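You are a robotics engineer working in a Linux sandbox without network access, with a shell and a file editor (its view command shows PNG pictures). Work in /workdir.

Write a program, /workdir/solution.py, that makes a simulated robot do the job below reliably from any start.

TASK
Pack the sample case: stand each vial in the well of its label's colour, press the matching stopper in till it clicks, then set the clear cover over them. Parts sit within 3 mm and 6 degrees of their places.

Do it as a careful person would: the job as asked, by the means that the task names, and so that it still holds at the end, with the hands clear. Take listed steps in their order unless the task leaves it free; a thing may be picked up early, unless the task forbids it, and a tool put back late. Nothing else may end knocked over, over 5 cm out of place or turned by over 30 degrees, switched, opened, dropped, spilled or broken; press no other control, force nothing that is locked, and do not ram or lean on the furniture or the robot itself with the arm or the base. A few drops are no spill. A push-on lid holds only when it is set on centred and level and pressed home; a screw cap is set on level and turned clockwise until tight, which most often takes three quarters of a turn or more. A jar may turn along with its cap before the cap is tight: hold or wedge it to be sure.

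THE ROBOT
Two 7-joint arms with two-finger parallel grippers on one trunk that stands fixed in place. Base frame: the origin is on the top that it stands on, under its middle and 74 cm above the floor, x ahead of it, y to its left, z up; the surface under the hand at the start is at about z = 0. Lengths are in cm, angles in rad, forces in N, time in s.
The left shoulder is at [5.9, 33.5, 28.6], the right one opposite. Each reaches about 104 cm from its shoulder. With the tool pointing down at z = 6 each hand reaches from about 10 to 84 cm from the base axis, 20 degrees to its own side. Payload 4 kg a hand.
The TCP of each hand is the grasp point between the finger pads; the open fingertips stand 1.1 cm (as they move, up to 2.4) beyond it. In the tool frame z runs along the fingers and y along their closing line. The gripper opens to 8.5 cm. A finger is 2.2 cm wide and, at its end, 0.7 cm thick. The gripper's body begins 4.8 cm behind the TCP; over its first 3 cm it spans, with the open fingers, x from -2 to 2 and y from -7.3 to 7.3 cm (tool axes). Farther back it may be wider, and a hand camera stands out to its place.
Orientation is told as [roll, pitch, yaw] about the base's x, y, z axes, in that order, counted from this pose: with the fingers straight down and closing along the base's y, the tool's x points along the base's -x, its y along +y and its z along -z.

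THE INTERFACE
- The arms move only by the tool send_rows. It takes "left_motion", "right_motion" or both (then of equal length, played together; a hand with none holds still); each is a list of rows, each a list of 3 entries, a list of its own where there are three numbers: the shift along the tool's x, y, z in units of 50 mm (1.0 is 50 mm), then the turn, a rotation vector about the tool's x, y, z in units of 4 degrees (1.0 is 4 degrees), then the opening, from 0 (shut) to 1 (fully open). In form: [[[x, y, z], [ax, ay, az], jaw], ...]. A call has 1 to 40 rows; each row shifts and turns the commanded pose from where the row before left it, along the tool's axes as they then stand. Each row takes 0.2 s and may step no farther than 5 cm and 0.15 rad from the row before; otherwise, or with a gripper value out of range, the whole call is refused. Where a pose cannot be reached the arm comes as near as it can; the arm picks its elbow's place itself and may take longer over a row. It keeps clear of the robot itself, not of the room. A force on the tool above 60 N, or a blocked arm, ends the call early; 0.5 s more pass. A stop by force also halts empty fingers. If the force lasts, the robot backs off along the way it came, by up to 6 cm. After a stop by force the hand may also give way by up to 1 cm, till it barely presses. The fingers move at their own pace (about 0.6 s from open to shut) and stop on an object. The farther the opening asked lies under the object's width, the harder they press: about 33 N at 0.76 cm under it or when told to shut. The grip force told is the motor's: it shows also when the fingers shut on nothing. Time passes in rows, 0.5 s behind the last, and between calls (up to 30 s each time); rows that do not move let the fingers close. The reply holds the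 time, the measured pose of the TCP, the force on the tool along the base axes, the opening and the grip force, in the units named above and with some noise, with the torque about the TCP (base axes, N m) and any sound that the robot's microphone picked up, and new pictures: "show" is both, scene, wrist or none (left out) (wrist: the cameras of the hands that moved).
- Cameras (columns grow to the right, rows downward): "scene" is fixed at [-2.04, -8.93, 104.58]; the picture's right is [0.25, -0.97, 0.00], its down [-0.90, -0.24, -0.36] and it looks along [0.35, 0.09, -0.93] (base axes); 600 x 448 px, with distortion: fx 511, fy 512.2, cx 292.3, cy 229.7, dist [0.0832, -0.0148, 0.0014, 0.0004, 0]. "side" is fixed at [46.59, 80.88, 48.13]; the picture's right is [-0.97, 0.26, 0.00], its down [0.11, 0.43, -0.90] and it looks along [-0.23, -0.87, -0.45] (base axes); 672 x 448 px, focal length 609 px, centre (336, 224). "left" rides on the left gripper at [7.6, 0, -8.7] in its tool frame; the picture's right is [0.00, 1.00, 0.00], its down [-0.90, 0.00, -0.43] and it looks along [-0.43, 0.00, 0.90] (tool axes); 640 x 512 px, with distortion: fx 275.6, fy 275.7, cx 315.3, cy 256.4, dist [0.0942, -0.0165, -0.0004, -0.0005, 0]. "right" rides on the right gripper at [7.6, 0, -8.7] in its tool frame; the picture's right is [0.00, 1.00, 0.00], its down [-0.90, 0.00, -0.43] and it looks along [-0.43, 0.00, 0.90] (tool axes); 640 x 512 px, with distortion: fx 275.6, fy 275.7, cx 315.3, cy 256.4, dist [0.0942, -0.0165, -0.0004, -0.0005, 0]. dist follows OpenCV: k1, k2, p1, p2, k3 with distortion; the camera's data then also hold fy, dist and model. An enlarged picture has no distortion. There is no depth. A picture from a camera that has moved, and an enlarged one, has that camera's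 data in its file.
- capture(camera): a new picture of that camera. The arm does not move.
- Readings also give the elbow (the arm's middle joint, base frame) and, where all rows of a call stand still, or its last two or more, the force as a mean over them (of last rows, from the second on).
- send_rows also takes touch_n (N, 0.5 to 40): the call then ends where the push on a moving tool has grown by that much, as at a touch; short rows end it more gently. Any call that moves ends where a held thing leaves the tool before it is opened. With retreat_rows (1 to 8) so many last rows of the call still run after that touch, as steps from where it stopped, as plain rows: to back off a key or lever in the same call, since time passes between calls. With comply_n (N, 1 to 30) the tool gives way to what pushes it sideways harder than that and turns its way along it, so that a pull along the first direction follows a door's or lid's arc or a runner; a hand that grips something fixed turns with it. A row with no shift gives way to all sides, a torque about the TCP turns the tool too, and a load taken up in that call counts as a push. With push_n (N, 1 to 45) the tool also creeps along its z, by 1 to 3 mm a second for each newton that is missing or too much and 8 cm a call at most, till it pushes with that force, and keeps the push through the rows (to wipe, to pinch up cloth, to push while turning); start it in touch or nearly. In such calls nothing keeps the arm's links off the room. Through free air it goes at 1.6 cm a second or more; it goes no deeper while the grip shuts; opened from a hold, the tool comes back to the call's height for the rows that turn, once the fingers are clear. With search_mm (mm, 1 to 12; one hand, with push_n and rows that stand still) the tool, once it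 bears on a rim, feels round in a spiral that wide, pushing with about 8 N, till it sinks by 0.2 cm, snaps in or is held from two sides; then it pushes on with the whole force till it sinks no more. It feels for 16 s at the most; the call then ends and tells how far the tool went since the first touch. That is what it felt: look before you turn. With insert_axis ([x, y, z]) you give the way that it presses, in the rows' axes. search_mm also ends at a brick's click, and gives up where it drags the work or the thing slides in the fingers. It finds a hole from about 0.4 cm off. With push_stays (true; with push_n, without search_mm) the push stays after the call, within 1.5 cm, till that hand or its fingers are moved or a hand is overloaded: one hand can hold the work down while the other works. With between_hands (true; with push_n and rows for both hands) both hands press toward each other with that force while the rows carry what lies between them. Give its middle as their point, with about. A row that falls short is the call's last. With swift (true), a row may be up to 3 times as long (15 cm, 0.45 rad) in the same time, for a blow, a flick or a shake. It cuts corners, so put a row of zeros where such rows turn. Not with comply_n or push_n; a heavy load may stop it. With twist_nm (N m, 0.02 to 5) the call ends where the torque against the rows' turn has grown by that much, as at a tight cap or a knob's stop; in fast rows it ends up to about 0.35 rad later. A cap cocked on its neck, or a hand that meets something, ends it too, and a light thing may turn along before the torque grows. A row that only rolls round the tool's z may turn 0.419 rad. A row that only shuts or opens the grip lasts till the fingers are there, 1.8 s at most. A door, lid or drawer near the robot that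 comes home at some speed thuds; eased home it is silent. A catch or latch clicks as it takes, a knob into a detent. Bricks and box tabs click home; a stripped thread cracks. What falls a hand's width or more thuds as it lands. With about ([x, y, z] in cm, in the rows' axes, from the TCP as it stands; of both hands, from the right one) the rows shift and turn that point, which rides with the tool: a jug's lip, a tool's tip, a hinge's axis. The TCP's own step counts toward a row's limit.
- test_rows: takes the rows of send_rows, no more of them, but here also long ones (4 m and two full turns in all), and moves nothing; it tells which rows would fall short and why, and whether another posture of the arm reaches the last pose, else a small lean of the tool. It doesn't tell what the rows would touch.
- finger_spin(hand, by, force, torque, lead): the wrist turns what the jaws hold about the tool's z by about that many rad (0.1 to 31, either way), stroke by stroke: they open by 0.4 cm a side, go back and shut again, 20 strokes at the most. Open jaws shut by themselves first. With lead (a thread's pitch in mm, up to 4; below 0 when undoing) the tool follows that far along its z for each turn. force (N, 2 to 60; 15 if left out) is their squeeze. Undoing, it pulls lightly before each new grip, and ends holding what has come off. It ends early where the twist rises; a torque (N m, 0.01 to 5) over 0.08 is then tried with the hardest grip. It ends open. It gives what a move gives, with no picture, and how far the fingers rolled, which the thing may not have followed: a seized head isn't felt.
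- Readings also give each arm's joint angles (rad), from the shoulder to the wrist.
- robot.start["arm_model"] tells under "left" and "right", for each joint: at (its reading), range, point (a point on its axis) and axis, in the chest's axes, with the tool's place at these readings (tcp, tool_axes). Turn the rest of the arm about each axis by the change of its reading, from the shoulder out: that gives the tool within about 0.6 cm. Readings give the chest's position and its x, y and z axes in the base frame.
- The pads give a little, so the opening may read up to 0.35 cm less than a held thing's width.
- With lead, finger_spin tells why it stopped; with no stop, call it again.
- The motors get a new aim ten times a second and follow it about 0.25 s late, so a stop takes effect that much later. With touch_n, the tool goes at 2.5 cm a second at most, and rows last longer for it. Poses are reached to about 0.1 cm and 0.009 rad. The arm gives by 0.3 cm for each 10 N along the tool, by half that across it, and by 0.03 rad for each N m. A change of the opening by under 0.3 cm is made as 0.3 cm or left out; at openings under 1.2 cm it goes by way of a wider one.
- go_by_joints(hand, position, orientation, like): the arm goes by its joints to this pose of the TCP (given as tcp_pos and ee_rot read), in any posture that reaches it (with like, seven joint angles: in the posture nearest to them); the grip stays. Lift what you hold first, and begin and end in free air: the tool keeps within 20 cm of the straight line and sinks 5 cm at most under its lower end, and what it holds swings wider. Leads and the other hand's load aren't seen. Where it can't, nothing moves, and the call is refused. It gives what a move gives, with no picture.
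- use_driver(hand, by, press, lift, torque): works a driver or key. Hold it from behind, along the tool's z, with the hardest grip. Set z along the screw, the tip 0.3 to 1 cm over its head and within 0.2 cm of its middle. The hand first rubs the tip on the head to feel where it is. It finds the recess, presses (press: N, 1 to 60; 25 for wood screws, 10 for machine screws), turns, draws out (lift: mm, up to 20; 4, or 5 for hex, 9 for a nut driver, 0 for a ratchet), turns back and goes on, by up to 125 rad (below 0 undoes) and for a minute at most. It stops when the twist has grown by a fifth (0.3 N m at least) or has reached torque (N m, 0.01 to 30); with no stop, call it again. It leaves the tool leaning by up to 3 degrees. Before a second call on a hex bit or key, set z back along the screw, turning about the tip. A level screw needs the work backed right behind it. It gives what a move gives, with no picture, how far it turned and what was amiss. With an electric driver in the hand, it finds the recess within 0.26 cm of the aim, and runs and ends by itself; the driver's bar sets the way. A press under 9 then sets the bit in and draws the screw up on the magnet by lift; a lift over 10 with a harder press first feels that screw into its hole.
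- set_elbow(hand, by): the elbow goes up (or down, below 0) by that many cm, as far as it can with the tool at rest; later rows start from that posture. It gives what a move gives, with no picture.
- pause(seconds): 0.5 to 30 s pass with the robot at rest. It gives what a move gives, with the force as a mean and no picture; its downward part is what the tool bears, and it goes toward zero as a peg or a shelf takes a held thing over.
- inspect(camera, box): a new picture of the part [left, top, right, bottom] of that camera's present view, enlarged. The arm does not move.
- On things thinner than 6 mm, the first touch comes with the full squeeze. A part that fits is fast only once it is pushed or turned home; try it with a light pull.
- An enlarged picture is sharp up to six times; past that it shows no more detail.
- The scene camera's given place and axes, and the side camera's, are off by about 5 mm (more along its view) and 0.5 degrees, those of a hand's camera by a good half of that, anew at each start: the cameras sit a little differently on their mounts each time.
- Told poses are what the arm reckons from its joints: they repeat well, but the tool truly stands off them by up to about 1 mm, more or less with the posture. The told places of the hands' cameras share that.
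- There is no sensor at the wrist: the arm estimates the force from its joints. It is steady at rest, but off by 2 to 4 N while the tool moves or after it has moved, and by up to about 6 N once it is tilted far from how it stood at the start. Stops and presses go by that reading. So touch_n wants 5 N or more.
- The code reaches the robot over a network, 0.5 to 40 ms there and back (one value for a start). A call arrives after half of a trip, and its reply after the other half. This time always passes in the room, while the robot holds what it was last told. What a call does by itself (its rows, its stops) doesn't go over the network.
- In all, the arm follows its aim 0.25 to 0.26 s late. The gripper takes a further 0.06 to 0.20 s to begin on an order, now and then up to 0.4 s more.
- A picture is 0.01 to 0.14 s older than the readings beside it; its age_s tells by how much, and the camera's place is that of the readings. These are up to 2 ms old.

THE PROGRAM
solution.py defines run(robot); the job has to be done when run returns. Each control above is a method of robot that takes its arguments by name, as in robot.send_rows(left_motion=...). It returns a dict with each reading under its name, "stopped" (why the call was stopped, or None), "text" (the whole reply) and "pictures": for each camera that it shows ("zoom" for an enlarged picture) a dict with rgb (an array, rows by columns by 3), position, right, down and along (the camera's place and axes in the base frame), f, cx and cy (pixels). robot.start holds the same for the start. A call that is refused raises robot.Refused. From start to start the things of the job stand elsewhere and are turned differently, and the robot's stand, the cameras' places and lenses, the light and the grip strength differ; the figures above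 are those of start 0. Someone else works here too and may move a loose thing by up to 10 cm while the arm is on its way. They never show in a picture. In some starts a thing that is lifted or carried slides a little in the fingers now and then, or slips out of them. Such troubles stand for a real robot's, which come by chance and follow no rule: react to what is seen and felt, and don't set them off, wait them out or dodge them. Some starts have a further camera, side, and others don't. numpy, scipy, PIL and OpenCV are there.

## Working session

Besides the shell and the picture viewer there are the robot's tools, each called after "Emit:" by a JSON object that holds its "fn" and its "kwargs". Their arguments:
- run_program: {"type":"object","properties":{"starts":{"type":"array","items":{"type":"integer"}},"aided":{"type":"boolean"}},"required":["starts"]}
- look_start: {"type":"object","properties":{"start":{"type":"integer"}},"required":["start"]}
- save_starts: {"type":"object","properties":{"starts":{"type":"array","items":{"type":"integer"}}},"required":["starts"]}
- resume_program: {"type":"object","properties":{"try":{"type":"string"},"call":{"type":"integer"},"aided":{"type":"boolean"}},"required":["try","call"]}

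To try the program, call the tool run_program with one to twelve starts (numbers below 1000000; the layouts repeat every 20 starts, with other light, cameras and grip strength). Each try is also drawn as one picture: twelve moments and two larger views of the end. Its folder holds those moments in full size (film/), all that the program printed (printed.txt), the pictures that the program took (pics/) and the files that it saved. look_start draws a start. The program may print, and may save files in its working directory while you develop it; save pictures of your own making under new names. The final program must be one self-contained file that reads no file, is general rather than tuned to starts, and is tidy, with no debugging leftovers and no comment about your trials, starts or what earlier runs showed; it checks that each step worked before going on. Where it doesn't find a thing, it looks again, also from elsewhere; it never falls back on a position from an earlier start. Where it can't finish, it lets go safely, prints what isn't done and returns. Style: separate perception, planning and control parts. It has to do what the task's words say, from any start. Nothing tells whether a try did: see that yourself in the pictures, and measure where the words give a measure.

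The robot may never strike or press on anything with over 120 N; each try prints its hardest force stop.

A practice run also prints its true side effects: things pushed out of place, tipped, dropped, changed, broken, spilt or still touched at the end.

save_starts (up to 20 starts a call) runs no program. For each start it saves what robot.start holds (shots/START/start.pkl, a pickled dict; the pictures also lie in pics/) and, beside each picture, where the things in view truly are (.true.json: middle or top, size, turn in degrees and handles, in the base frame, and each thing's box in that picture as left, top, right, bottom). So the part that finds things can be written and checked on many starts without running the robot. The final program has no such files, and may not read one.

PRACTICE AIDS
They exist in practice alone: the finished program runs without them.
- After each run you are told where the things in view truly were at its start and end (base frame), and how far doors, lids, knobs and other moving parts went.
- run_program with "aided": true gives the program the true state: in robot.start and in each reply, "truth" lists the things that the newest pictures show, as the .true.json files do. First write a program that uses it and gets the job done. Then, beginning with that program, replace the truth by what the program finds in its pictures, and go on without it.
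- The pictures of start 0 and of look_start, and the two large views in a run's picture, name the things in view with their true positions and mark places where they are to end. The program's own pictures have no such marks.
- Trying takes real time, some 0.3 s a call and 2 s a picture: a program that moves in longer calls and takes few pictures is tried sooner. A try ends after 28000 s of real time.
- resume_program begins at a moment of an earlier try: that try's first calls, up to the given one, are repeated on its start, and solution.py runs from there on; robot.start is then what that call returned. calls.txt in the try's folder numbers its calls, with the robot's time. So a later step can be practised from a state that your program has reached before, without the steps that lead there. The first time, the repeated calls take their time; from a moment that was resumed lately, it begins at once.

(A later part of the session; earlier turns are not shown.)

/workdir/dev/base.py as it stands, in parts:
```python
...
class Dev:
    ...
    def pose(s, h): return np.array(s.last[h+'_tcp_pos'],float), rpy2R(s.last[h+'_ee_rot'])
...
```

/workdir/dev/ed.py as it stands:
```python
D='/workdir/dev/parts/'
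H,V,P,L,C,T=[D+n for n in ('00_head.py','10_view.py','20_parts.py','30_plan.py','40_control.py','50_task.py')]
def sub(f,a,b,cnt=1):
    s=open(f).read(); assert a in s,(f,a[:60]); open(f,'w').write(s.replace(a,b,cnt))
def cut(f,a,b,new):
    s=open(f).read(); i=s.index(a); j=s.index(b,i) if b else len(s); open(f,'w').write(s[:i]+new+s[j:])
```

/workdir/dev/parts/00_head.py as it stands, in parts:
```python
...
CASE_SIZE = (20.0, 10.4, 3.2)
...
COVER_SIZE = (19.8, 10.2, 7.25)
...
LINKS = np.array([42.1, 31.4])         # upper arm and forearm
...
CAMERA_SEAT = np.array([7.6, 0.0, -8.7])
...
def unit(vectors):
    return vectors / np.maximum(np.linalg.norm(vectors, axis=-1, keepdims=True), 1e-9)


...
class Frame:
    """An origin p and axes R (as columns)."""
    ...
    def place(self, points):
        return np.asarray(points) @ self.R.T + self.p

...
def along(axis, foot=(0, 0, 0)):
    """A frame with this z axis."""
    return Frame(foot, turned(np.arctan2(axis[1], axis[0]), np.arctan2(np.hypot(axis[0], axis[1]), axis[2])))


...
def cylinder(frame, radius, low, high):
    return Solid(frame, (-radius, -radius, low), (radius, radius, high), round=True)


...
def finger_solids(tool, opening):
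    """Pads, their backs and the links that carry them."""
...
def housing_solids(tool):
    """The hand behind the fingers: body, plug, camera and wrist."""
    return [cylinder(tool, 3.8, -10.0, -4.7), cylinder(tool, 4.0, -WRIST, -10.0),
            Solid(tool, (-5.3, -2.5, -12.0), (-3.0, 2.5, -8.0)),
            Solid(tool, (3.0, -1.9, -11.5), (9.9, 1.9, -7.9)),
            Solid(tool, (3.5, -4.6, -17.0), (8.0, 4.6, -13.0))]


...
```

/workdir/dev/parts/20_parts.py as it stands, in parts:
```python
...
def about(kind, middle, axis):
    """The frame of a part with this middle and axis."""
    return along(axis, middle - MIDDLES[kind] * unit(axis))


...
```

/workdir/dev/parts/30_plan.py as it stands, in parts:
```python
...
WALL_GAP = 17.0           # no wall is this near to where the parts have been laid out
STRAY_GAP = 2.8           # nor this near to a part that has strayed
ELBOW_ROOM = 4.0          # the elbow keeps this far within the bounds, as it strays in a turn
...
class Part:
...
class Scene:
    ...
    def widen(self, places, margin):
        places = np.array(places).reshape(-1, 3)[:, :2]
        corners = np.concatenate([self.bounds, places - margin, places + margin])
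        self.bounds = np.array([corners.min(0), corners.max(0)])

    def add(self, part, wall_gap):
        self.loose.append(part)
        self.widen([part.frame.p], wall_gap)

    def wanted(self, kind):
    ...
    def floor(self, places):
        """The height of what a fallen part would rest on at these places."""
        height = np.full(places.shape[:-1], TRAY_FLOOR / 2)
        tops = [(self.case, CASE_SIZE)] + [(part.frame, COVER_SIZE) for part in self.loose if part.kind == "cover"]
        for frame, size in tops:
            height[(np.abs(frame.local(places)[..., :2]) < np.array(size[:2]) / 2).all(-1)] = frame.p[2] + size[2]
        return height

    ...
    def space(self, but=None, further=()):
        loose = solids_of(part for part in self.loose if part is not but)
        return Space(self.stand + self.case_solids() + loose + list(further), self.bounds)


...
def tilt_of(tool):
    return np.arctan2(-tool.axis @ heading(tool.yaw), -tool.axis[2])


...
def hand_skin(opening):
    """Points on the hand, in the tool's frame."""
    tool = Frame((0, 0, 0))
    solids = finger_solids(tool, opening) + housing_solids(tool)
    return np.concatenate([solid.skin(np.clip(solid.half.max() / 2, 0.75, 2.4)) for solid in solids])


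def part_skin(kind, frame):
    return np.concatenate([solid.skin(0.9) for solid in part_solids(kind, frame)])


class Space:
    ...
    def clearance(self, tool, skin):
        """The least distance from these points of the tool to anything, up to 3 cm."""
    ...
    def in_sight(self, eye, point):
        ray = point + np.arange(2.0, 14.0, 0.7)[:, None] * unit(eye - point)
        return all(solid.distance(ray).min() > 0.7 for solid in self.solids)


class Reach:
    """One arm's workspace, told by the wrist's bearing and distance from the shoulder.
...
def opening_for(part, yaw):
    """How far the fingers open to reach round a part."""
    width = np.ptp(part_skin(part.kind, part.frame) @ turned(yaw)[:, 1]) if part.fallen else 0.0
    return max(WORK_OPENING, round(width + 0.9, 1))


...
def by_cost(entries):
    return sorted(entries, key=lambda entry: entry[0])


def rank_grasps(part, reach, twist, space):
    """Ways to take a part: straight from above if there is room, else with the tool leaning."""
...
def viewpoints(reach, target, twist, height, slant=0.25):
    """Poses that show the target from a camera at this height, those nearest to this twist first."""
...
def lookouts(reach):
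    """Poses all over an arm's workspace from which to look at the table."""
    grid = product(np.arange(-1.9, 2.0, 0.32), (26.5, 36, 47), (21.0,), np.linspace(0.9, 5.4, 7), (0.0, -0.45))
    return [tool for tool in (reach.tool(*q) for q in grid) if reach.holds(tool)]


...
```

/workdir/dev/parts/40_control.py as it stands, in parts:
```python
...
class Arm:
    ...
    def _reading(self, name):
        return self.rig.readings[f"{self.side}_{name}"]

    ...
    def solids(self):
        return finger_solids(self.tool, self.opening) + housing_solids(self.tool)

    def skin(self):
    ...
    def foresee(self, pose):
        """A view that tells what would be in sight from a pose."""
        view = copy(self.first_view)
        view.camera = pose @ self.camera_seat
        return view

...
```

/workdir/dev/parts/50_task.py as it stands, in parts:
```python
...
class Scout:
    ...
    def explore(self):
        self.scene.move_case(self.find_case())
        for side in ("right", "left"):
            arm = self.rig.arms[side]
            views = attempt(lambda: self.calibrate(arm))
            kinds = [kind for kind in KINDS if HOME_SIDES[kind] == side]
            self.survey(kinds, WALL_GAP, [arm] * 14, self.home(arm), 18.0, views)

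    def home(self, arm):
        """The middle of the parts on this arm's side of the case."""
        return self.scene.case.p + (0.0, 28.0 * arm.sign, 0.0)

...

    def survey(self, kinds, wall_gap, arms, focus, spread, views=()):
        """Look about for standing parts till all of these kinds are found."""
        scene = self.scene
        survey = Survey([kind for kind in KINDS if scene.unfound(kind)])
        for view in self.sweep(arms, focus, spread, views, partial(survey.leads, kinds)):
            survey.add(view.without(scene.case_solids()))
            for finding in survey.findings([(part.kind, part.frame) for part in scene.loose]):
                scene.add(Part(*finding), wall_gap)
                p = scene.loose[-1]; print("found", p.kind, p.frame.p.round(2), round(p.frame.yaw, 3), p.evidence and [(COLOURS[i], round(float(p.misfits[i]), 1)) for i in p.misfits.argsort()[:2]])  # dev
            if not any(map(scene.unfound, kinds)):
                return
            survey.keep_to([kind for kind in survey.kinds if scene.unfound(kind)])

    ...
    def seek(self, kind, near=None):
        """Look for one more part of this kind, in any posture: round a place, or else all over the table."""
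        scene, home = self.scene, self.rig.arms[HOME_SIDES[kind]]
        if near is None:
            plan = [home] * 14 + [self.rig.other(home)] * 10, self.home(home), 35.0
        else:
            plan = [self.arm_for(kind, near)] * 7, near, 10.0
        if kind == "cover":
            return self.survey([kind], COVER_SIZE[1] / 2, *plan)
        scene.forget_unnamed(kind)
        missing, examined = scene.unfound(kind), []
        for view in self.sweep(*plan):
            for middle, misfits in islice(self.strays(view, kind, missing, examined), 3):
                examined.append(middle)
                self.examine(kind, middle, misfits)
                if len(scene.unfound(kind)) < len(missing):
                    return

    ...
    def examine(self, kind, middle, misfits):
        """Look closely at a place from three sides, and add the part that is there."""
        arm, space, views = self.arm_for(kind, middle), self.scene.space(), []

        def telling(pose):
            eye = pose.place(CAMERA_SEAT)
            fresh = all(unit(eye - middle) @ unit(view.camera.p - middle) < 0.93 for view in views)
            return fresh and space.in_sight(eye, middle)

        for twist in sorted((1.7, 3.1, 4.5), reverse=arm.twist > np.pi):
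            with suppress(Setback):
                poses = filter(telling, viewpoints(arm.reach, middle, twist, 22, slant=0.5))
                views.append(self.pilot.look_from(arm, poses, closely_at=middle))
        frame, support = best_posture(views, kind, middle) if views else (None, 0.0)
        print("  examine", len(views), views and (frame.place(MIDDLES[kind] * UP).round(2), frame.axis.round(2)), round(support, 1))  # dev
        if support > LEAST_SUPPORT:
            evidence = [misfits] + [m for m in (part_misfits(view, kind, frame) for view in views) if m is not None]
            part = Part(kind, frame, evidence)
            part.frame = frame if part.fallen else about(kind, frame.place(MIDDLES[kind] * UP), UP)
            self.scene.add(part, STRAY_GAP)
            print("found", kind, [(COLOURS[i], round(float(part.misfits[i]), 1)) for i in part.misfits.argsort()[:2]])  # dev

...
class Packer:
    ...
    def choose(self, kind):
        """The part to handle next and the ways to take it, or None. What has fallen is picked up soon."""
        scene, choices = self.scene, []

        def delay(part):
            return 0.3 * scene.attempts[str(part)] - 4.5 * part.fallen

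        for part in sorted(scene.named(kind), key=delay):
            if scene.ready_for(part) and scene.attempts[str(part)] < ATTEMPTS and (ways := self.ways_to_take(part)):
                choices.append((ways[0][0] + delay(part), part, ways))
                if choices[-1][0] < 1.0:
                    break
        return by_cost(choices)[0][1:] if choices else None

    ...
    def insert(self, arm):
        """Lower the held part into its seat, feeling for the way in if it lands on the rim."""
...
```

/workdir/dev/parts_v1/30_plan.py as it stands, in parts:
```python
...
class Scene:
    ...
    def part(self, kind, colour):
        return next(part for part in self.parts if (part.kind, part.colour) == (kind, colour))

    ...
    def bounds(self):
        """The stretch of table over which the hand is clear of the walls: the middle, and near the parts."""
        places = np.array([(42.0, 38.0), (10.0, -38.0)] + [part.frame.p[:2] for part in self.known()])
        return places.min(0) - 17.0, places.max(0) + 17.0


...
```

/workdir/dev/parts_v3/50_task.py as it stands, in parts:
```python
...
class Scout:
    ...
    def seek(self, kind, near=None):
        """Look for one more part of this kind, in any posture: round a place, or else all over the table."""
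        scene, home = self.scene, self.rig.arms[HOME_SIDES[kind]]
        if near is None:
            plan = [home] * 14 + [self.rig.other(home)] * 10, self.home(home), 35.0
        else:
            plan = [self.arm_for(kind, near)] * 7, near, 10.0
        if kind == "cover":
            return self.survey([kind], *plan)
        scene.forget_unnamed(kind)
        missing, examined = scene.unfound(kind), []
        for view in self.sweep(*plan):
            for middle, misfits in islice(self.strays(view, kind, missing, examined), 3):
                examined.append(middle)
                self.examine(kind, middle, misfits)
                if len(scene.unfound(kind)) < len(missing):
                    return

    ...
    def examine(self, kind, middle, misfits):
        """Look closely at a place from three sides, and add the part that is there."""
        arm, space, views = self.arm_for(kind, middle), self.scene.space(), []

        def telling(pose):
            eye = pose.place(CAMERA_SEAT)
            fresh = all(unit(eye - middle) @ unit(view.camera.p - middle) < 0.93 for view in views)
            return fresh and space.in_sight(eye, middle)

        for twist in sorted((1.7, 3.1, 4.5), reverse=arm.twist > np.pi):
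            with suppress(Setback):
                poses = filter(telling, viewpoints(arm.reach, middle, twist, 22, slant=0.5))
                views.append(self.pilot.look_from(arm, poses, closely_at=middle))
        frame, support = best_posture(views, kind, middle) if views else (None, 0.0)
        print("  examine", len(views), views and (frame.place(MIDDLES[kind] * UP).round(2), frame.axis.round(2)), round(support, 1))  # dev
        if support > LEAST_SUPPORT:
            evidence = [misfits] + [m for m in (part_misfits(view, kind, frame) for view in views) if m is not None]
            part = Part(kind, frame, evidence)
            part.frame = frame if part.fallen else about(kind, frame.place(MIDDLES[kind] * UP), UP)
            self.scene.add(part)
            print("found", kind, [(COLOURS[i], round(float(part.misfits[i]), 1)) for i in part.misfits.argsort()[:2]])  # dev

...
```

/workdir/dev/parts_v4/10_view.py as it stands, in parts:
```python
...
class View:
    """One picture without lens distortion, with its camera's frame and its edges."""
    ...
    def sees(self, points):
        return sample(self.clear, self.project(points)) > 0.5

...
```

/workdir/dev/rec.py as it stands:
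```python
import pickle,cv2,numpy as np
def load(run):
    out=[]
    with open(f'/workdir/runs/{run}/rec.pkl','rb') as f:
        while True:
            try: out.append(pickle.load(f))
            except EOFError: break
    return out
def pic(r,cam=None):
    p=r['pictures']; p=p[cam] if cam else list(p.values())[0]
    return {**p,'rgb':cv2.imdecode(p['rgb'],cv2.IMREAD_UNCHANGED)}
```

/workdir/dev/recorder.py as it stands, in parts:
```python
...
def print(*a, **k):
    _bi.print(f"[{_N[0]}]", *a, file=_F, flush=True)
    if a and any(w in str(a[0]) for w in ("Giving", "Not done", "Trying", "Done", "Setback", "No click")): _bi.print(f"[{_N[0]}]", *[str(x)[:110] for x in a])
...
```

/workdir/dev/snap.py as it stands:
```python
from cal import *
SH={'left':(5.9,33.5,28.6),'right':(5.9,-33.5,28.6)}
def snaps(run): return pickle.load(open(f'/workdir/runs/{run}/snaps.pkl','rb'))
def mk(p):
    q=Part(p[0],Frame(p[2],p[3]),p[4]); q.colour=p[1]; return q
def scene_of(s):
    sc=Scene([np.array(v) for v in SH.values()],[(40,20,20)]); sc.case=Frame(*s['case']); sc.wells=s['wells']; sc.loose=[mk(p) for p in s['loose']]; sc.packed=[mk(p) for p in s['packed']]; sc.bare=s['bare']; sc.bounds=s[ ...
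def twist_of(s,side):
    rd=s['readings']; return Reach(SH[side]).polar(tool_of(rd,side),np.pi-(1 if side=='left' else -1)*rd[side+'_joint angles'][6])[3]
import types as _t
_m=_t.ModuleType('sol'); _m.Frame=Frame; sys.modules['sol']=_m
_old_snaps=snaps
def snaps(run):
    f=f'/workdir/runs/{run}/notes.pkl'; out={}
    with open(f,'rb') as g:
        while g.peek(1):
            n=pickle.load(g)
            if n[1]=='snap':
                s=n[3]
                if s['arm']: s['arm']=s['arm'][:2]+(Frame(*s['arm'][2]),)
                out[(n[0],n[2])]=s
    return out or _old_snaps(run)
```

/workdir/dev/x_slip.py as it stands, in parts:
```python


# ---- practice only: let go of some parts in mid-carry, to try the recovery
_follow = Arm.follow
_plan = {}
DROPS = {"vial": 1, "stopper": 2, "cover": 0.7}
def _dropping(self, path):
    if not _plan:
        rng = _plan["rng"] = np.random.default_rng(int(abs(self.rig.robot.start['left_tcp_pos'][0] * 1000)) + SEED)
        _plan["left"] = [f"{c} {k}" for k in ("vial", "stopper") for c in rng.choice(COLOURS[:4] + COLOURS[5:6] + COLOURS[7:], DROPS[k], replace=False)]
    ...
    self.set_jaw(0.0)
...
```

```bash
cd /workdir && grep -n "^\[[0-9]*\] [a-z]* vial \|found\|seated\|Setback" runs/015_start41/log.txt | cut -c1-150 | sed -n '18,52p'
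```

```text
31:[50] orange vial 77.1 0.03
37:[61] Setback: the left arm was stopped on its way (practice drop of orange vial).
42:[75] found vial [('orange', 0.0), ('red', 15.1)]
43:[75] yellow vial 109.0 0.09
52:[91]   seated (0.74, array([-0.01,  0.03, -0.04]))
53:[91] black vial 130.7 0.01
62:[107]   seated (0.76, array([-0.02,  0.05, -0.05]))
63:[107] blue vial 150.0 0.09
72:[125]   seated (0.81, array([ 0.03, -0.05, -0.  ]))
73:[125] red vial 174.7 0.15
82:[141]   seated (0.38, array([ 0.01, -0.07, -0.03]))
83:[141] green vial 195.6 0.05
88:[149] Setback: the left arm found no way.
92:[167] found vial [('green', 0.2), ('black', 27.6)]
93:[167] purple vial 230.0 0.08
102:[183]   seated (0.74, array([ 0.  ,  0.07, -0.  ]))
103:[183] white vial 251.2 0.04
112:[199]   seated (0.57, array([ 0.1 ,  0.14, -0.01]))
113:[199] green vial 273.2 0.03
118:[207] Setback: the left arm found no way.
122:[225] found vial [('green', 0.3), ('black', 22.6)]
123:[225] green vial 308.6 0.07
128:[233] Setback: the left arm found no way.
132:[252] found vial [('green', 0.2), ('black', 25.7)]
133:[252] green vial 347.9 0.09
140:[262] Setback: the left arm found no way.
146:[281] found vial [('green', 0.2), ('black', 24.2)]
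147:[281] green vial 391.6 0.13
154:[291] Setback: the left arm found no way.
160:[310] found vial [('green', 0.2), ('black', 23.3)]
161:[310] green vial 435.1 0.14
168:[320] Setback: the left arm found no way.
174:[340] found vial [('green', 0.2), ('black', 25.1)]
175:[340] green vial 479.7 0.29
182:[350] Setback: the left arm found no way.
```

```bash
cd /workdir && sed -n '/DROP orange/,$p' runs/015_start42/log.txt | grep -v "unwind\|   ->" | cut -c1-170; echo; sed -n '/DROP clear/,$p' runs/015_start49/log.txt | grep -v "unwind\|   ->\|elbow" | cut -c1-170 | head -60; echo;  sed -n '/DROP black vial/,$p' runs/015_start55/log.txt | grep -v "unwind\|   ->\|elbow" | cut -c1-170 | head -30
```

```text
[467] DROP orange stopper [ 12.68 -40.88  13.93]
[468] Setback: the right arm was stopped on its way (practice drop of orange stopper).
[472]   look right [ 28. -48.  21.] 1.6 0.0 0
[477]   look right [ 28. -48.  21.] 3.9 0.0 0
[480]   look right [ 19. -33.  21.] 3.1 -0.45 0
[483]   stray [  1.2 -46.9   1.5] [ 0.95 -0.27  0.13] 0.58
[486]   examine 1 (array([  0.73, -46.65,   1.07]), array([ 0.19,  0.98, -0.02])) 5.7
[486] found stopper [('orange', 0.1), ('red', 14.6)]
[488] Not done: orange stopper, clear cover.

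[645] DROP clear cover [ 35.65 -20.91  20.61]
[646] Setback: the right arm was stopped on its way (practice drop of clear cover).
[650]   look right [ 40. -21.  21.] 3.9 -0.01 0
[653]   look right [ 31. -24.  21.] 5.4 0.0 0
[659]   look right [ 40. -21.  21.] 0.9 0.0 0
[664]   look right [ 34. -11.  21.] 4.7 0.0 0
[669]   look right [ 33. -32.  21.] 0.9 -0.0 1
[672]   look right [ 42. -32.  21.] 1.6 0.01 1
[677]   look right [ 42. -32.  21.] 5.4 0.0 0
[681]   look right [ 31. -41.  21.] 3.2 -0.0 0
[684]   look right [ 27. -62.  21.] 2.4 -0.0 0
[687]   look right [ 42. -32.  21.] 3.1 0.0 0
[691]   look right [ 21. -11.  21.] 0.9 -0.0 0
[697]   look right [ 14. -58.  21.] 5.4 -0.0 0
[704]   look right [ 51. -47.  21.] 3.2 -0.0 0
[707]   look right [ 34. -11.  21.] 1.6 0.0 0
[711]   look right [  6. -59.  21.] 0.9 -0.0 0
[716]   look right [16.  2. 21.] 0.9 0.0 0
[719]   look right [ 33. -32.  21.] 0.9 0.0 0
[727]   look right [43. -4. 21.] 5.4 0.0 0
[733]   look right [ 44. -60.  21.] 1.6 -0.0 0
[736]   look right [ -3. -58.  21.] 2.4 -0.0 0
[739]   look right [ 5. -7. 21.] 0.9 -0.0 0
[746]   look left [28. 18. 21.] 5.4 0.0 0
[754]   look left [  5. -14.  21.] 0.9 -0.0 0
[760]   look left [44.  6. 21.] 3.9 -0.0 0
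[763]   look left [14.  8. 21.] 5.4 0.0 0
[766]   look left [32. 34. 21.] 4.6 -0.0 0
[770]   look left [  6. -14.  21.] 3.2 0.0 0
[773]   look left [40. 22. 21.] 4.6 -0.0 0
[778]   look left [ 6.  6. 21.] 1.7 -0.0 0
[782]   look left [40. 45. 21.] 3.9 0.0 0
[788]   look left [17. -1. 21.] 0.9 0.0 0
[790] Not done: clear cover.

[163] DROP black vial [29.44  4.19 15.55]
[164] Setback: the left arm was stopped on its way (practice drop of black vial).
[169]   look left [27.  4. 21.] 2.4 0.0 0
[173]   look left [27.  4. 21.] 4.6 -0.0 0
[176]   look left [35. 12. 21.] 4.7 -0.0 0
[179]   look left [34. -5. 21.] 3.1 0.0 0
[183]   look left [22. 12. 21.] 0.9 -0.0 0
[188]   look left [44.  6. 21.] 3.9 -0.0 0
[191]   look left [17. -1. 21.] 2.4 0.0 0
[191] white vial 285.4 0.03
[194]   locate [39.38 22.83  0.34] 0.78 1
[196]   locate [39.36 22.83  0.35] 0.82 2
[197]   grasp left [39.36 22.83  5.75] 2.09 0.0 3.0 0.01
[199]   grip 2.41 (array([ 0.07,  0.06, -0.07,  0.  ]), 0.68)
[203]   grip 2.41 (array([-0.01, -0.02, -0.01,  0.  ]), 0.68)
[203]   case [22.79  6.56  0.  ] -0.5438 0.91
[204]   touch [ 0.04 -0.09  0.01] [0.2, 0.0, 2.4]
[207]   case [22.8   6.55  0.  ] -0.5437 0.9
[207]   seated (0.57, array([ 0.06, -0.33, -0.01]))
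[210]   look left [32. 33. 21.] 3.2 -0.0 0
[214]   look left [21. 55. 21.] 0.9 0.0 0
[220]   look left [22. 12. 21.] 5.4 -0.0 0
[224]   look left [40. 45. 21.] 3.2 0.0 0
[228]   look left [34. -5. 21.] 3.2 0.0 0
[231]   look left [14.  8. 21.] 3.9 -0.0 0
[236]   look left [34. 55. 21.] 0.9 0.0 0
[239]   stray [63.6 14.7  1.4] [-0.04 -1.    0.03] 0.71
[239]   examine 0 [] 0.0
[239]   look left [40. 22. 21.] 1.7 -0.0 0
[242]   look left [ 6.  7. 21.] 1.7 -0.0 0
```

```bash
cd /workdir && ls runs/015_start49/film runs/015_start55/film | tail -28 | tr '\n' ' '; python3 - <<'EOF'
import sys; sys.path.insert(0,'dev')
from rec import *
R=load('015_start49'); ims=[]
for i in (650,653,669,672,681,687):
    assert R[i][0]=='capture',R[i][0]; ims.append(pic(R[i][2])['rgb'])
im=np.vstack([np.hstack(ims[:3]),np.hstack(ims[3:])]); cv2.imwrite('view/a.png',cv2.resize(im[...,::-1],None,fx=.8,fy=.8,interpolation=cv2.INTER_AREA))
EOF
```

```text
runs/015_start49/film: 00_0s.png 01_32s.png 02_84s.png 03_123s.png 04_179s.png 05_281s.png 06_386s.png 07_615s.png 08_722s.png 09_850s.png 10_1048s.png 11_1221s.png  runs/015_start55/film: 00_0s.png 01_35s.png 02_78s.png 03_102s.png 04_149s.png 05_220s.png 06_309s.png 07_430s.png 08_592s.png 09_693s.png 10_815s.png 11_926s.png 
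```

View /workdir/view/a.png

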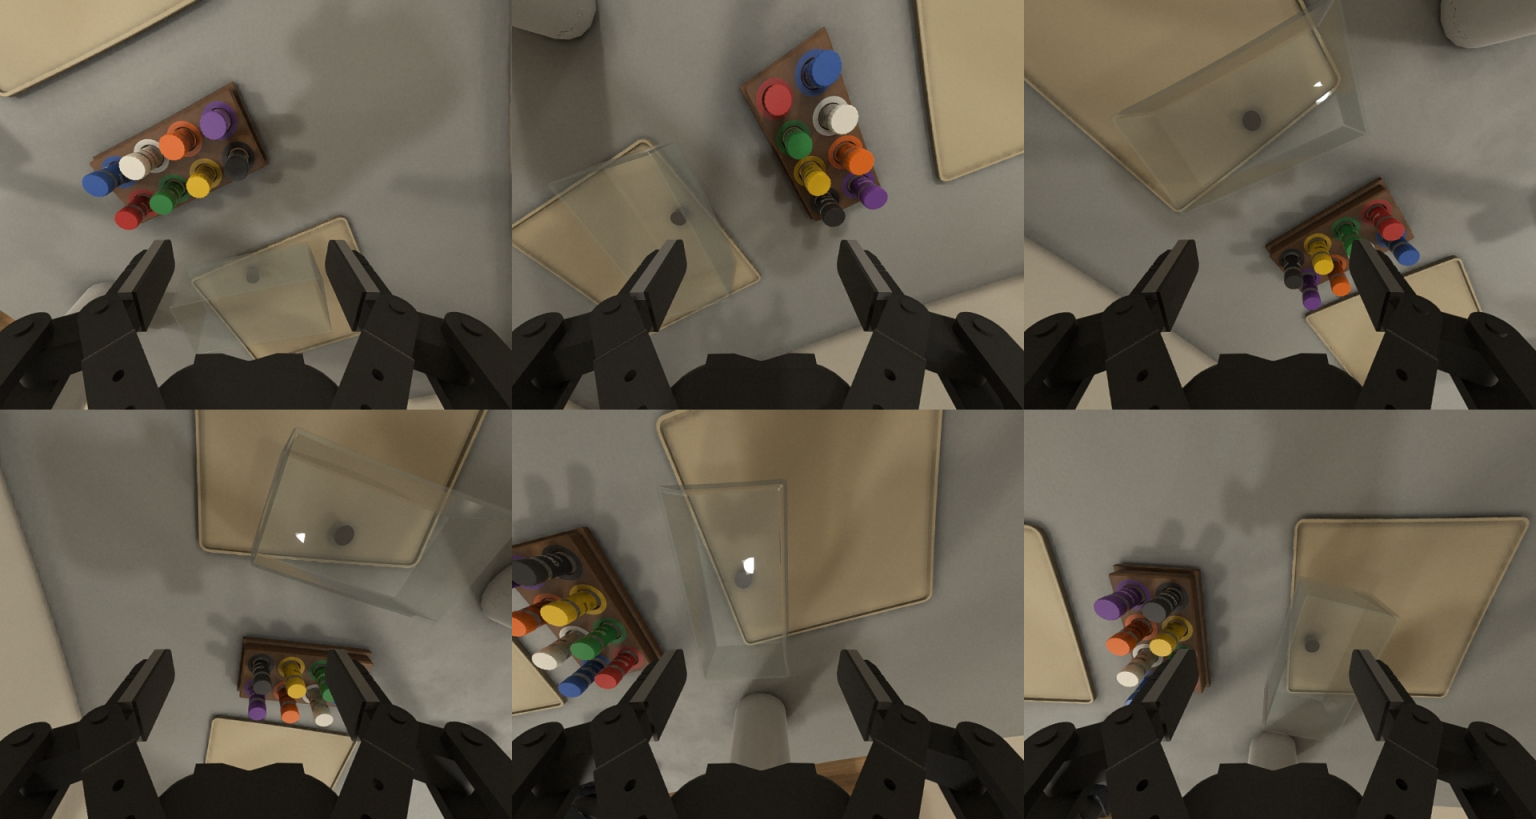

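```bash
cd /workdir && grep -h "stopped:\|REFUSED\|No click" runs/015_*/log.txt | cut -c1-200; sed -n '/^\[53[3-9]\]/,/^\[62[0-9]\]/p' runs/015_start49/log.txt | grep -v "unwind\|   ->\|elbow" | cut -c1-170 | head -50; grep -c unwind runs/015_*/log.txt; grep -c "elbow" runs/015_*/log.txt
```

```text
[541]    stopped: stopped in row 25 (right hand): the held thing left the tool; the commanded pose is now the measured one
[534]   locate [  3.29 -43.32   0.12] 0.87 1
[536]   locate [  3.3  -43.28   0.07] 0.8 2
[537]   grasp right [  3.3  -44.44   3.47] 1.57 -0.6 3.0 0.03
[539]   grip 2.55 (array([-0.06, -0.1 ,  0.03,  0.  ]), 0.83)
[541]    stopped: stopped in row 25 (right hand): the held thing left the tool; the commanded pose is now the measured one
[541]    heard: thud
[541] Setback: the right arm was stopped on its way.
[545]   stray [ 28.4 -52.2   1.2] [-0.06  0.07  1.  ] 0.73
[554]   examine 3 (array([ 28.27, -52.29,   1.71]), array([ 0.4 , -0.81,  0.44])) 8.1
[554] found stopper [('orange', 0.0), ('red', 15.9)]
[554] orange stopper 827.9 3.38
[559]   relocate [ 0.01  0.03 -0.03] [ 0.4  -0.81  0.43] 0.74
[561]   relocate [ 0.03  0.01 -0.06] [ 0.4  -0.81  0.44] 0.76
[562]   grasp right [ 27.96 -52.95   3.34] 0.98 -0.25 1.96 -0.02
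[566]   set down [40.3 -0.2  3.4] 2.62 -0.01 24 0.18 [0.67 0.51 0.53]
[571]   stray [41.6 -0.1  1.2] [-0.08  0.19  0.98] 0.69
[582]   examine 3 (array([40.82,  0.64,  1.17]), array([-0.29, -0.37,  0.88])) 3.7
[582]   look right [39.  4. 13.] 4.4 -0.0 0
[585]   stray [40.6  0.3  1.2] [-0.06  0.13  0.99] 0.7
[594]   examine 3 (array([40.61,  0.31,  1.7 ]), array([ 0.73,  0.69, -0.01])) 7.5
[594] found stopper [('orange', 0.0), ('red', 16.2)]
[594] orange stopper 889.6 0.99
[597]   relocate [-0.05 -0.02 -0.07] [0.73 0.68 0.  ] 0.82
[599]   relocate [-0.03 -0.02 -0.06] [0.73 0.68 0.  ] 0.84
[600]   grasp right [41.72  1.38  3.15] -2.38 -0.62 3.0 -0.01
[604]   set down [41.5  5.2  2.9] -2.62 0.94 24 0.21 [0.02 0.02 1.  ]
[609]   stray [42.9  6.1  1.2] [ 0.02 -0.04  1.  ] 0.87
[618]   examine 3 (array([42.95,  5.98,  1.43]), array([0.02, 0.01, 1.  ])) 9.2
[618] found stopper [('orange', 0.2), ('red', 15.1)]
[618] orange stopper 932.9 0.08
[621]   locate [42.93  5.91  0.37] 0.88 1
runs/015_start41/log.txt:17
runs/015_start42/log.txt:8
runs/015_start49/log.txt:9
runs/015_start55/log.txt:8
runs/015_start56/log.txt:14
runs/015_start58/log.txt:9
runs/015_start41/log.txt:10
runs/015_start42/log.txt:7
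runs/015_start49/log.txt:24
runs/015_start55/log.txt:11
runs/015_start56/log.txt:6
runs/015_start58/log.txt:11
```

```bash
cd /workdir/dev && python3 - <<'EOF'
from snap import *
S=snaps('012_start15'); s=[v for k,v in S.items() if k[1]=='choose'][3]
RE={k:Reach(v) for k,v in SH.items()}
for gap in (0.3,0.6,1.0):
  for kind,ax,y in [('vial',(0,-1,0),14.7),('vial',(0,1,0),30),('vial',(0,1,0),45),('vial',(0,1,0),0),('vial',(.3,.95,0),20),('vial',(1,0,0),20),('stopper',(0,0,-1),-30),('stopper',(0,0,1),-20),('stopper',(0,1,0),-20),('stopper',(.6,.8,0),-10)]:
    sc=scene_of(s); f=about(kind,np.array((63,y,0.)),unit(np.array(ax,float))); sk=part_skin(kind,f); f=Frame(f.p+(64.9-sk[:,0].max(),0,-sk[:,2].min()),f.R)
    sc.bounds[1,0]=64.9+gap; part=Part(kind,f,[]); sp=sc.space()
    ways=by_cost((c,side,p) for side,re in RE.items() for c,p in rank_grasps(part,re,np.pi,sp))
    print(gap,kind,ax,y,len(ways),[(round(c,1),sd,round(p.yaw,2),round(tilt_of(p),2),round(sp.clearance(p,hand_skin(opening_for(part,p.yaw))),2)) for c,sd,p in ways[:2]])
EOF
```

```text
0.3 vial (0, -1, 0) 14.7 5 [(np.float64(4.7), 'left', np.float64(3.14), np.float64(0.95), np.float64(0.49)), (np.float64(5.2), 'left', np.float64(3.14), np.float64(0.8), np.float64(0.36))]
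0.3 vial (0, 1, 0) 30 2 [(np.float64(4.6), 'left', np.float64(3.14), np.float64(0.95), np.float64(0.49)), (np.float64(5.2), 'left', np.float64(3.14), np.float64(0.8), np.float64(0.36))]
0.3 vial (0, 1, 0) 45 2 [(np.float64(4.7), 'left', np.float64(3.14), np.float64(0.95), np.float64(0.49)), (np.float64(5.2), 'left', np.float64(3.14), np.float64(0.8), np.float64(0.36))]
0.3 vial (0, 1, 0) 0 0 []
0.3 vial (0.3, 0.95, 0) 20 1 [(np.float64(6.1), 'left', np.float64(2.84), np.float64(0.95), np.float64(0.14))]
0.3 vial (1, 0, 0) 20 6 [(np.float64(3.5), 'left', np.float64(3.14), np.float64(0.95), np.float64(0.86)), (np.float64(3.6), 'right', np.float64(3.14), np.float64(0.95), np.float64(0.86))]
0.3 stopper (0, 0, -1) -30 2 [(np.float64(5.2), 'right', np.float64(3.14), np.float64(0.95), np.float64(0.4)), (np.float64(6.3), 'right', np.float64(3.14), np.float64(0.8), np.float64(0.19))]
0.3 stopper (0, 0, 1) -20 9 [(np.float64(4.8), 'left', np.float64(-0.0), np.float64(-0.45), np.float64(0.39)), (np.float64(5.4), 'left', np.float64(-0.0), np.float64(-0.6), np.float64(0.43))]
0.3 stopper (0, 1, 0) -20 6 [(np.float64(4.2), 'right', np.float64(3.14), np.float64(0.95), np.float64(0.62)), (np.float64(4.3), 'left', np.float64(3.14), np.float64(0.95), np.float64(0.62))]
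0.3 stopper (0.6, 0.8, 0) -10 0 []
0.6 vial (0, -1, 0) 14.7 5 [(np.float64(3.5), 'left', np.float64(3.14), np.float64(0.95), np.float64(0.79)), (np.float64(4.0), 'left', np.float64(3.14), np.float64(0.8), np.float64(0.66))]
0.6 vial (0, 1, 0) 30 2 [(np.float64(3.4), 'left', np.float64(3.14), np.float64(0.95), np.float64(0.79)), (np.float64(4.0), 'left', np.float64(3.14), np.float64(0.8), np.float64(0.66))]
0.6 vial (0, 1, 0) 45 2 [(np.float64(3.5), 'left', np.float64(3.14), np.float64(0.95), np.float64(0.79)), (np.float64(4.0), 'left', np.float64(3.14), np.float64(0.8), np.float64(0.66))]
0.6 vial (0, 1, 0) 0 0 []
0.6 vial (0.3, 0.95, 0) 20 2 [(np.float64(4.9), 'left', np.float64(2.84), np.float64(0.95), np.float64(0.44)), (np.float64(5.4), 'left', np.float64(2.84), np.float64(0.8), np.float64(0.31))]
0.6 vial (1, 0, 0) 20 6 [(np.float64(3.3), 'left', np.float64(3.14), np.float64(0.8), np.float64(1.02)), (np.float64(3.4), 'left', np.float64(3.14), np.float64(0.95), np.float64(1.16))]
0.6 stopper (0, 0, -1) -30 2 [(np.float64(4.0), 'right', np.float64(3.14), np.float64(0.95), np.float64(0.7)), (np.float64(5.1), 'right', np.float64(3.14), np.float64(0.8), np.float64(0.49))]
0.6 stopper (0, 0, 1) -20 4 [(np.float64(3.6), 'left', np.float64(-0.0), np.float64(-0.45), np.float64(0.69)), (np.float64(4.2), 'left', np.float64(-0.0), np.float64(-0.6), np.float64(0.73))]
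0.6 stopper (0, 1, 0) -20 6 [(np.float64(3.1), 'right', np.float64(3.14), np.float64(0.95), np.float64(0.92)), (np.float64(3.2), 'left', np.float64(3.14), np.float64(0.95), np.float64(0.92))]
0.6 stopper (0.6, 0.8, 0) -10 2 [(np.float64(6.7), 'right', np.float64(-2.74), np.float64(0.95), np.float64(0.06)), (np.float64(6.9), 'left', np.float64(-2.74), np.float64(0.95), np.float64(0.06))]
1.0 vial (0, -1, 0) 14.7 5 [(np.float64(3.1), 'left', np.float64(3.14), np.float64(0.8), np.float64(1.06)), (np.float64(3.1), 'left', np.float64(3.14), np.float64(0.95), np.float64(1.19))]
1.0 vial (0, 1, 0) 30 2 [(np.float64(3.0), 'left', np.float64(3.14), np.float64(0.8), np.float64(1.06)), (np.float64(3.0), 'left', np.float64(3.14), np.float64(0.95), np.float64(1.19))]
1.0 vial (0, 1, 0) 45 2 [(np.float64(3.0), 'left', np.float64(3.14), np.float64(0.8), np.float64(1.06)), (np.float64(3.0), 'left', np.float64(3.14), np.float64(0.95), np.float64(1.19))]
1.0 vial (0, 1, 0) 0 0 []
1.0 vial (0.3, 0.95, 0) 20 2 [(np.float64(3.3), 'left', np.float64(2.84), np.float64(0.95), np.float64(0.84)), (np.float64(3.8), 'left', np.float64(2.84), np.float64(0.8), np.float64(0.71))]
1.0 vial (1, 0, 0) 20 6 [(np.float64(3.3), 'left', np.float64(3.14), np.float64(0.8), np.float64(1.42)), (np.float64(3.4), 'left', np.float64(3.14), np.float64(0.95), np.float64(1.56))]
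1.0 stopper (0, 0, -1) -30 2 [(np.float64(3.2), 'right', np.float64(3.14), np.float64(0.95), np.float64(1.1)), (np.float64(3.5), 'right', np.float64(3.14), np.float64(0.8), np.float64(0.89))]
1.0 stopper (0, 0, 1) -20 6 [(np.float64(2.7), 'left', np.float64(-0.0), np.float64(-0.45), np.float64(1.09)), (np.float64(3.8), 'right', np.float64(3.14), np.float64(0.75), np.float64(1.19))]
1.0 stopper (0, 1, 0) -20 8 [(np.float64(3.0), 'right', np.float64(3.14), np.float64(0.8), np.float64(1.2)), (np.float64(3.1), 'right', np.float64(3.14), np.float64(0.95), np.float64(1.32))]
1.0 stopper (0.6, 0.8, 0) -10 10 [(np.float64(5.1), 'right', np.float64(-2.74), np.float64(0.95), np.float64(0.46)), (np.float64(5.2), 'left', np.float64(2.5), np.float64(0.95), np.float64(0.36))]
```

```bash
cd /workdir/dev && python3 - <<'EOF'
from ed import *
sub(L,'''    def add(self, part, wall_gap):
        self.loose.append(part)
        self.widen([part.frame.p], wall_gap)
''','''    def add(self, part, wall_gap=0.0):
        self.loose.append(part)
        self.widen([part.frame.p], wall_gap)
        self.widen(part_skin(part.kind, part.frame), STRAY_GAP)
''')
sub(L,'STRAY_GAP = 2.8           # nor this near to a part that has strayed','STRAY_GAP = 0.6           # a hand may go this far past a part that has strayed')
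sub(T,'self.scene.add(part, STRAY_GAP)','self.scene.add(part)')
sub(T,'def survey(self, kinds, wall_gap, arms, focus, spread, views=()):','def survey(self, kinds, arms, focus, spread, views=(), wall_gap=0.0):')
sub(T,'self.survey(kinds, WALL_GAP, [arm] * 14, self.home(arm), 18.0, views)','self.survey(kinds, [arm] * 14, self.home(arm), 18.0, views, WALL_GAP)')
sub(T,'self.survey([kind], COVER_SIZE[1] / 2, *plan)','self.survey([kind], *plan)')
sub(T,'''            return fresh and space.in_sight(eye, middle)

        for twist in sorted((1.7, 3.1, 4.5), reverse=arm.twist > np.pi):
            with suppress(Setback):
                poses = filter(telling, viewpoints(arm.reach, middle, twist, 22, slant=0.5))
''','''            return fresh and space.in_sight(eye, middle) and arm.foresee(pose).sees(middle)

        nearby = sorted(self.lookouts[arm], key=lambda pose: np.linalg.norm(pose.place(CAMERA_SEAT) - middle))[:100]
        for twist in sorted((1.7, 3.1, 4.5), reverse=arm.twist > np.pi):
            with suppress(Setback):
                poses = filter(telling, chain(viewpoints(arm.reach, middle, twist, 22, slant=0.5), nearby))
''')
sub(T,'''the ways to take it, or None. What has fallen is picked up soon."""''','''the ways to take it, or None.

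        What has fallen is picked up soon, and what has landed on the case at once.
        """''')
sub(T,'''            return 0.3 * scene.attempts[str(part)] - 4.5 * part.fallen
''','''            on_case = scene.floor(part.frame.p[None])[0] == CASE_SIZE[2]
            return 0.3 * scene.attempts[str(part)] - 4.5 * part.fallen - 10 * on_case
''')
sub(C,'''        return finger_solids(self.tool, self.opening) + housing_solids(self.tool)
''','''        """The hand and the upper arm."""
        upper_arm = along(self._reading("elbow") - self.reach.shoulder, self.reach.shoulder)
        hand = finger_solids(self.tool, self.opening) + housing_solids(self.tool)
        return hand + [cylinder(upper_arm, 6.5, 0, LINKS[0])]
''')
EOF
grep -n "def floor" -A8 parts/30_plan.py; python3 - <<'EOF'
import sys; sys.path.insert(0,'/workdir/dev')
from snap import *
v=View(pic(load('015_start55')[0][2],'left')); print(v.sees(np.array([30.,20,0])), v.sees(np.array([30.,20,0])).shape)
EOF
```

```text
115:    def floor(self, places):
116-        """The height of what a fallen part would rest on at these places."""
117-        height = np.full(places.shape[:-1], TRAY_FLOOR / 2)
118-        tops = [(self.case, CASE_SIZE)] + [(part.frame, COVER_SIZE) for part in self.loose if part.kind == "cover"]
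119-        for frame, size in tops:
120-            height[(np.abs(frame.local(places)[..., :2]) < np.array(size[:2]) / 2).all(-1)] = frame.p[2] + size[2]
121-        return height
122-
123-    def behind_stand(self, view):
True ()
```

```bash
cd /workdir && python3 dev/build.py && wc -l solution.py dev/parts/*.py && cat dev/build.py && ls
```

```text
2088 lines
  2088 solution.py
   173 dev/parts/00_head.py
   265 dev/parts/10_view.py
   392 dev/parts/20_parts.py
   481 dev/parts/30_plan.py
   258 dev/parts/40_control.py
   475 dev/parts/50_task.py
  4132 total
import glob,sys,os
d=os.path.dirname(os.path.abspath(__file__))
s=''.join(open(f).read() for f in sorted(glob.glob(d+'/parts/*.py')))
if sys.argv[1:]==['final']: s=''.join(l for l in s.splitlines(True) if not l.rstrip().endswith('# dev'))
else: s+=open(d+'/recorder.py').read()
if sys.argv[1:2]==['slip']: s+=open(d+'/x_slip.py').read()+f'SEED = {sys.argv[2]}\n'+''.join(a+'\n' for a in sys.argv[3:])
open(d+'/../solution.py','w').write(s); print(len(s.splitlines()),'lines')
dev
pics
runs
shots
solution.py
start0
view
```

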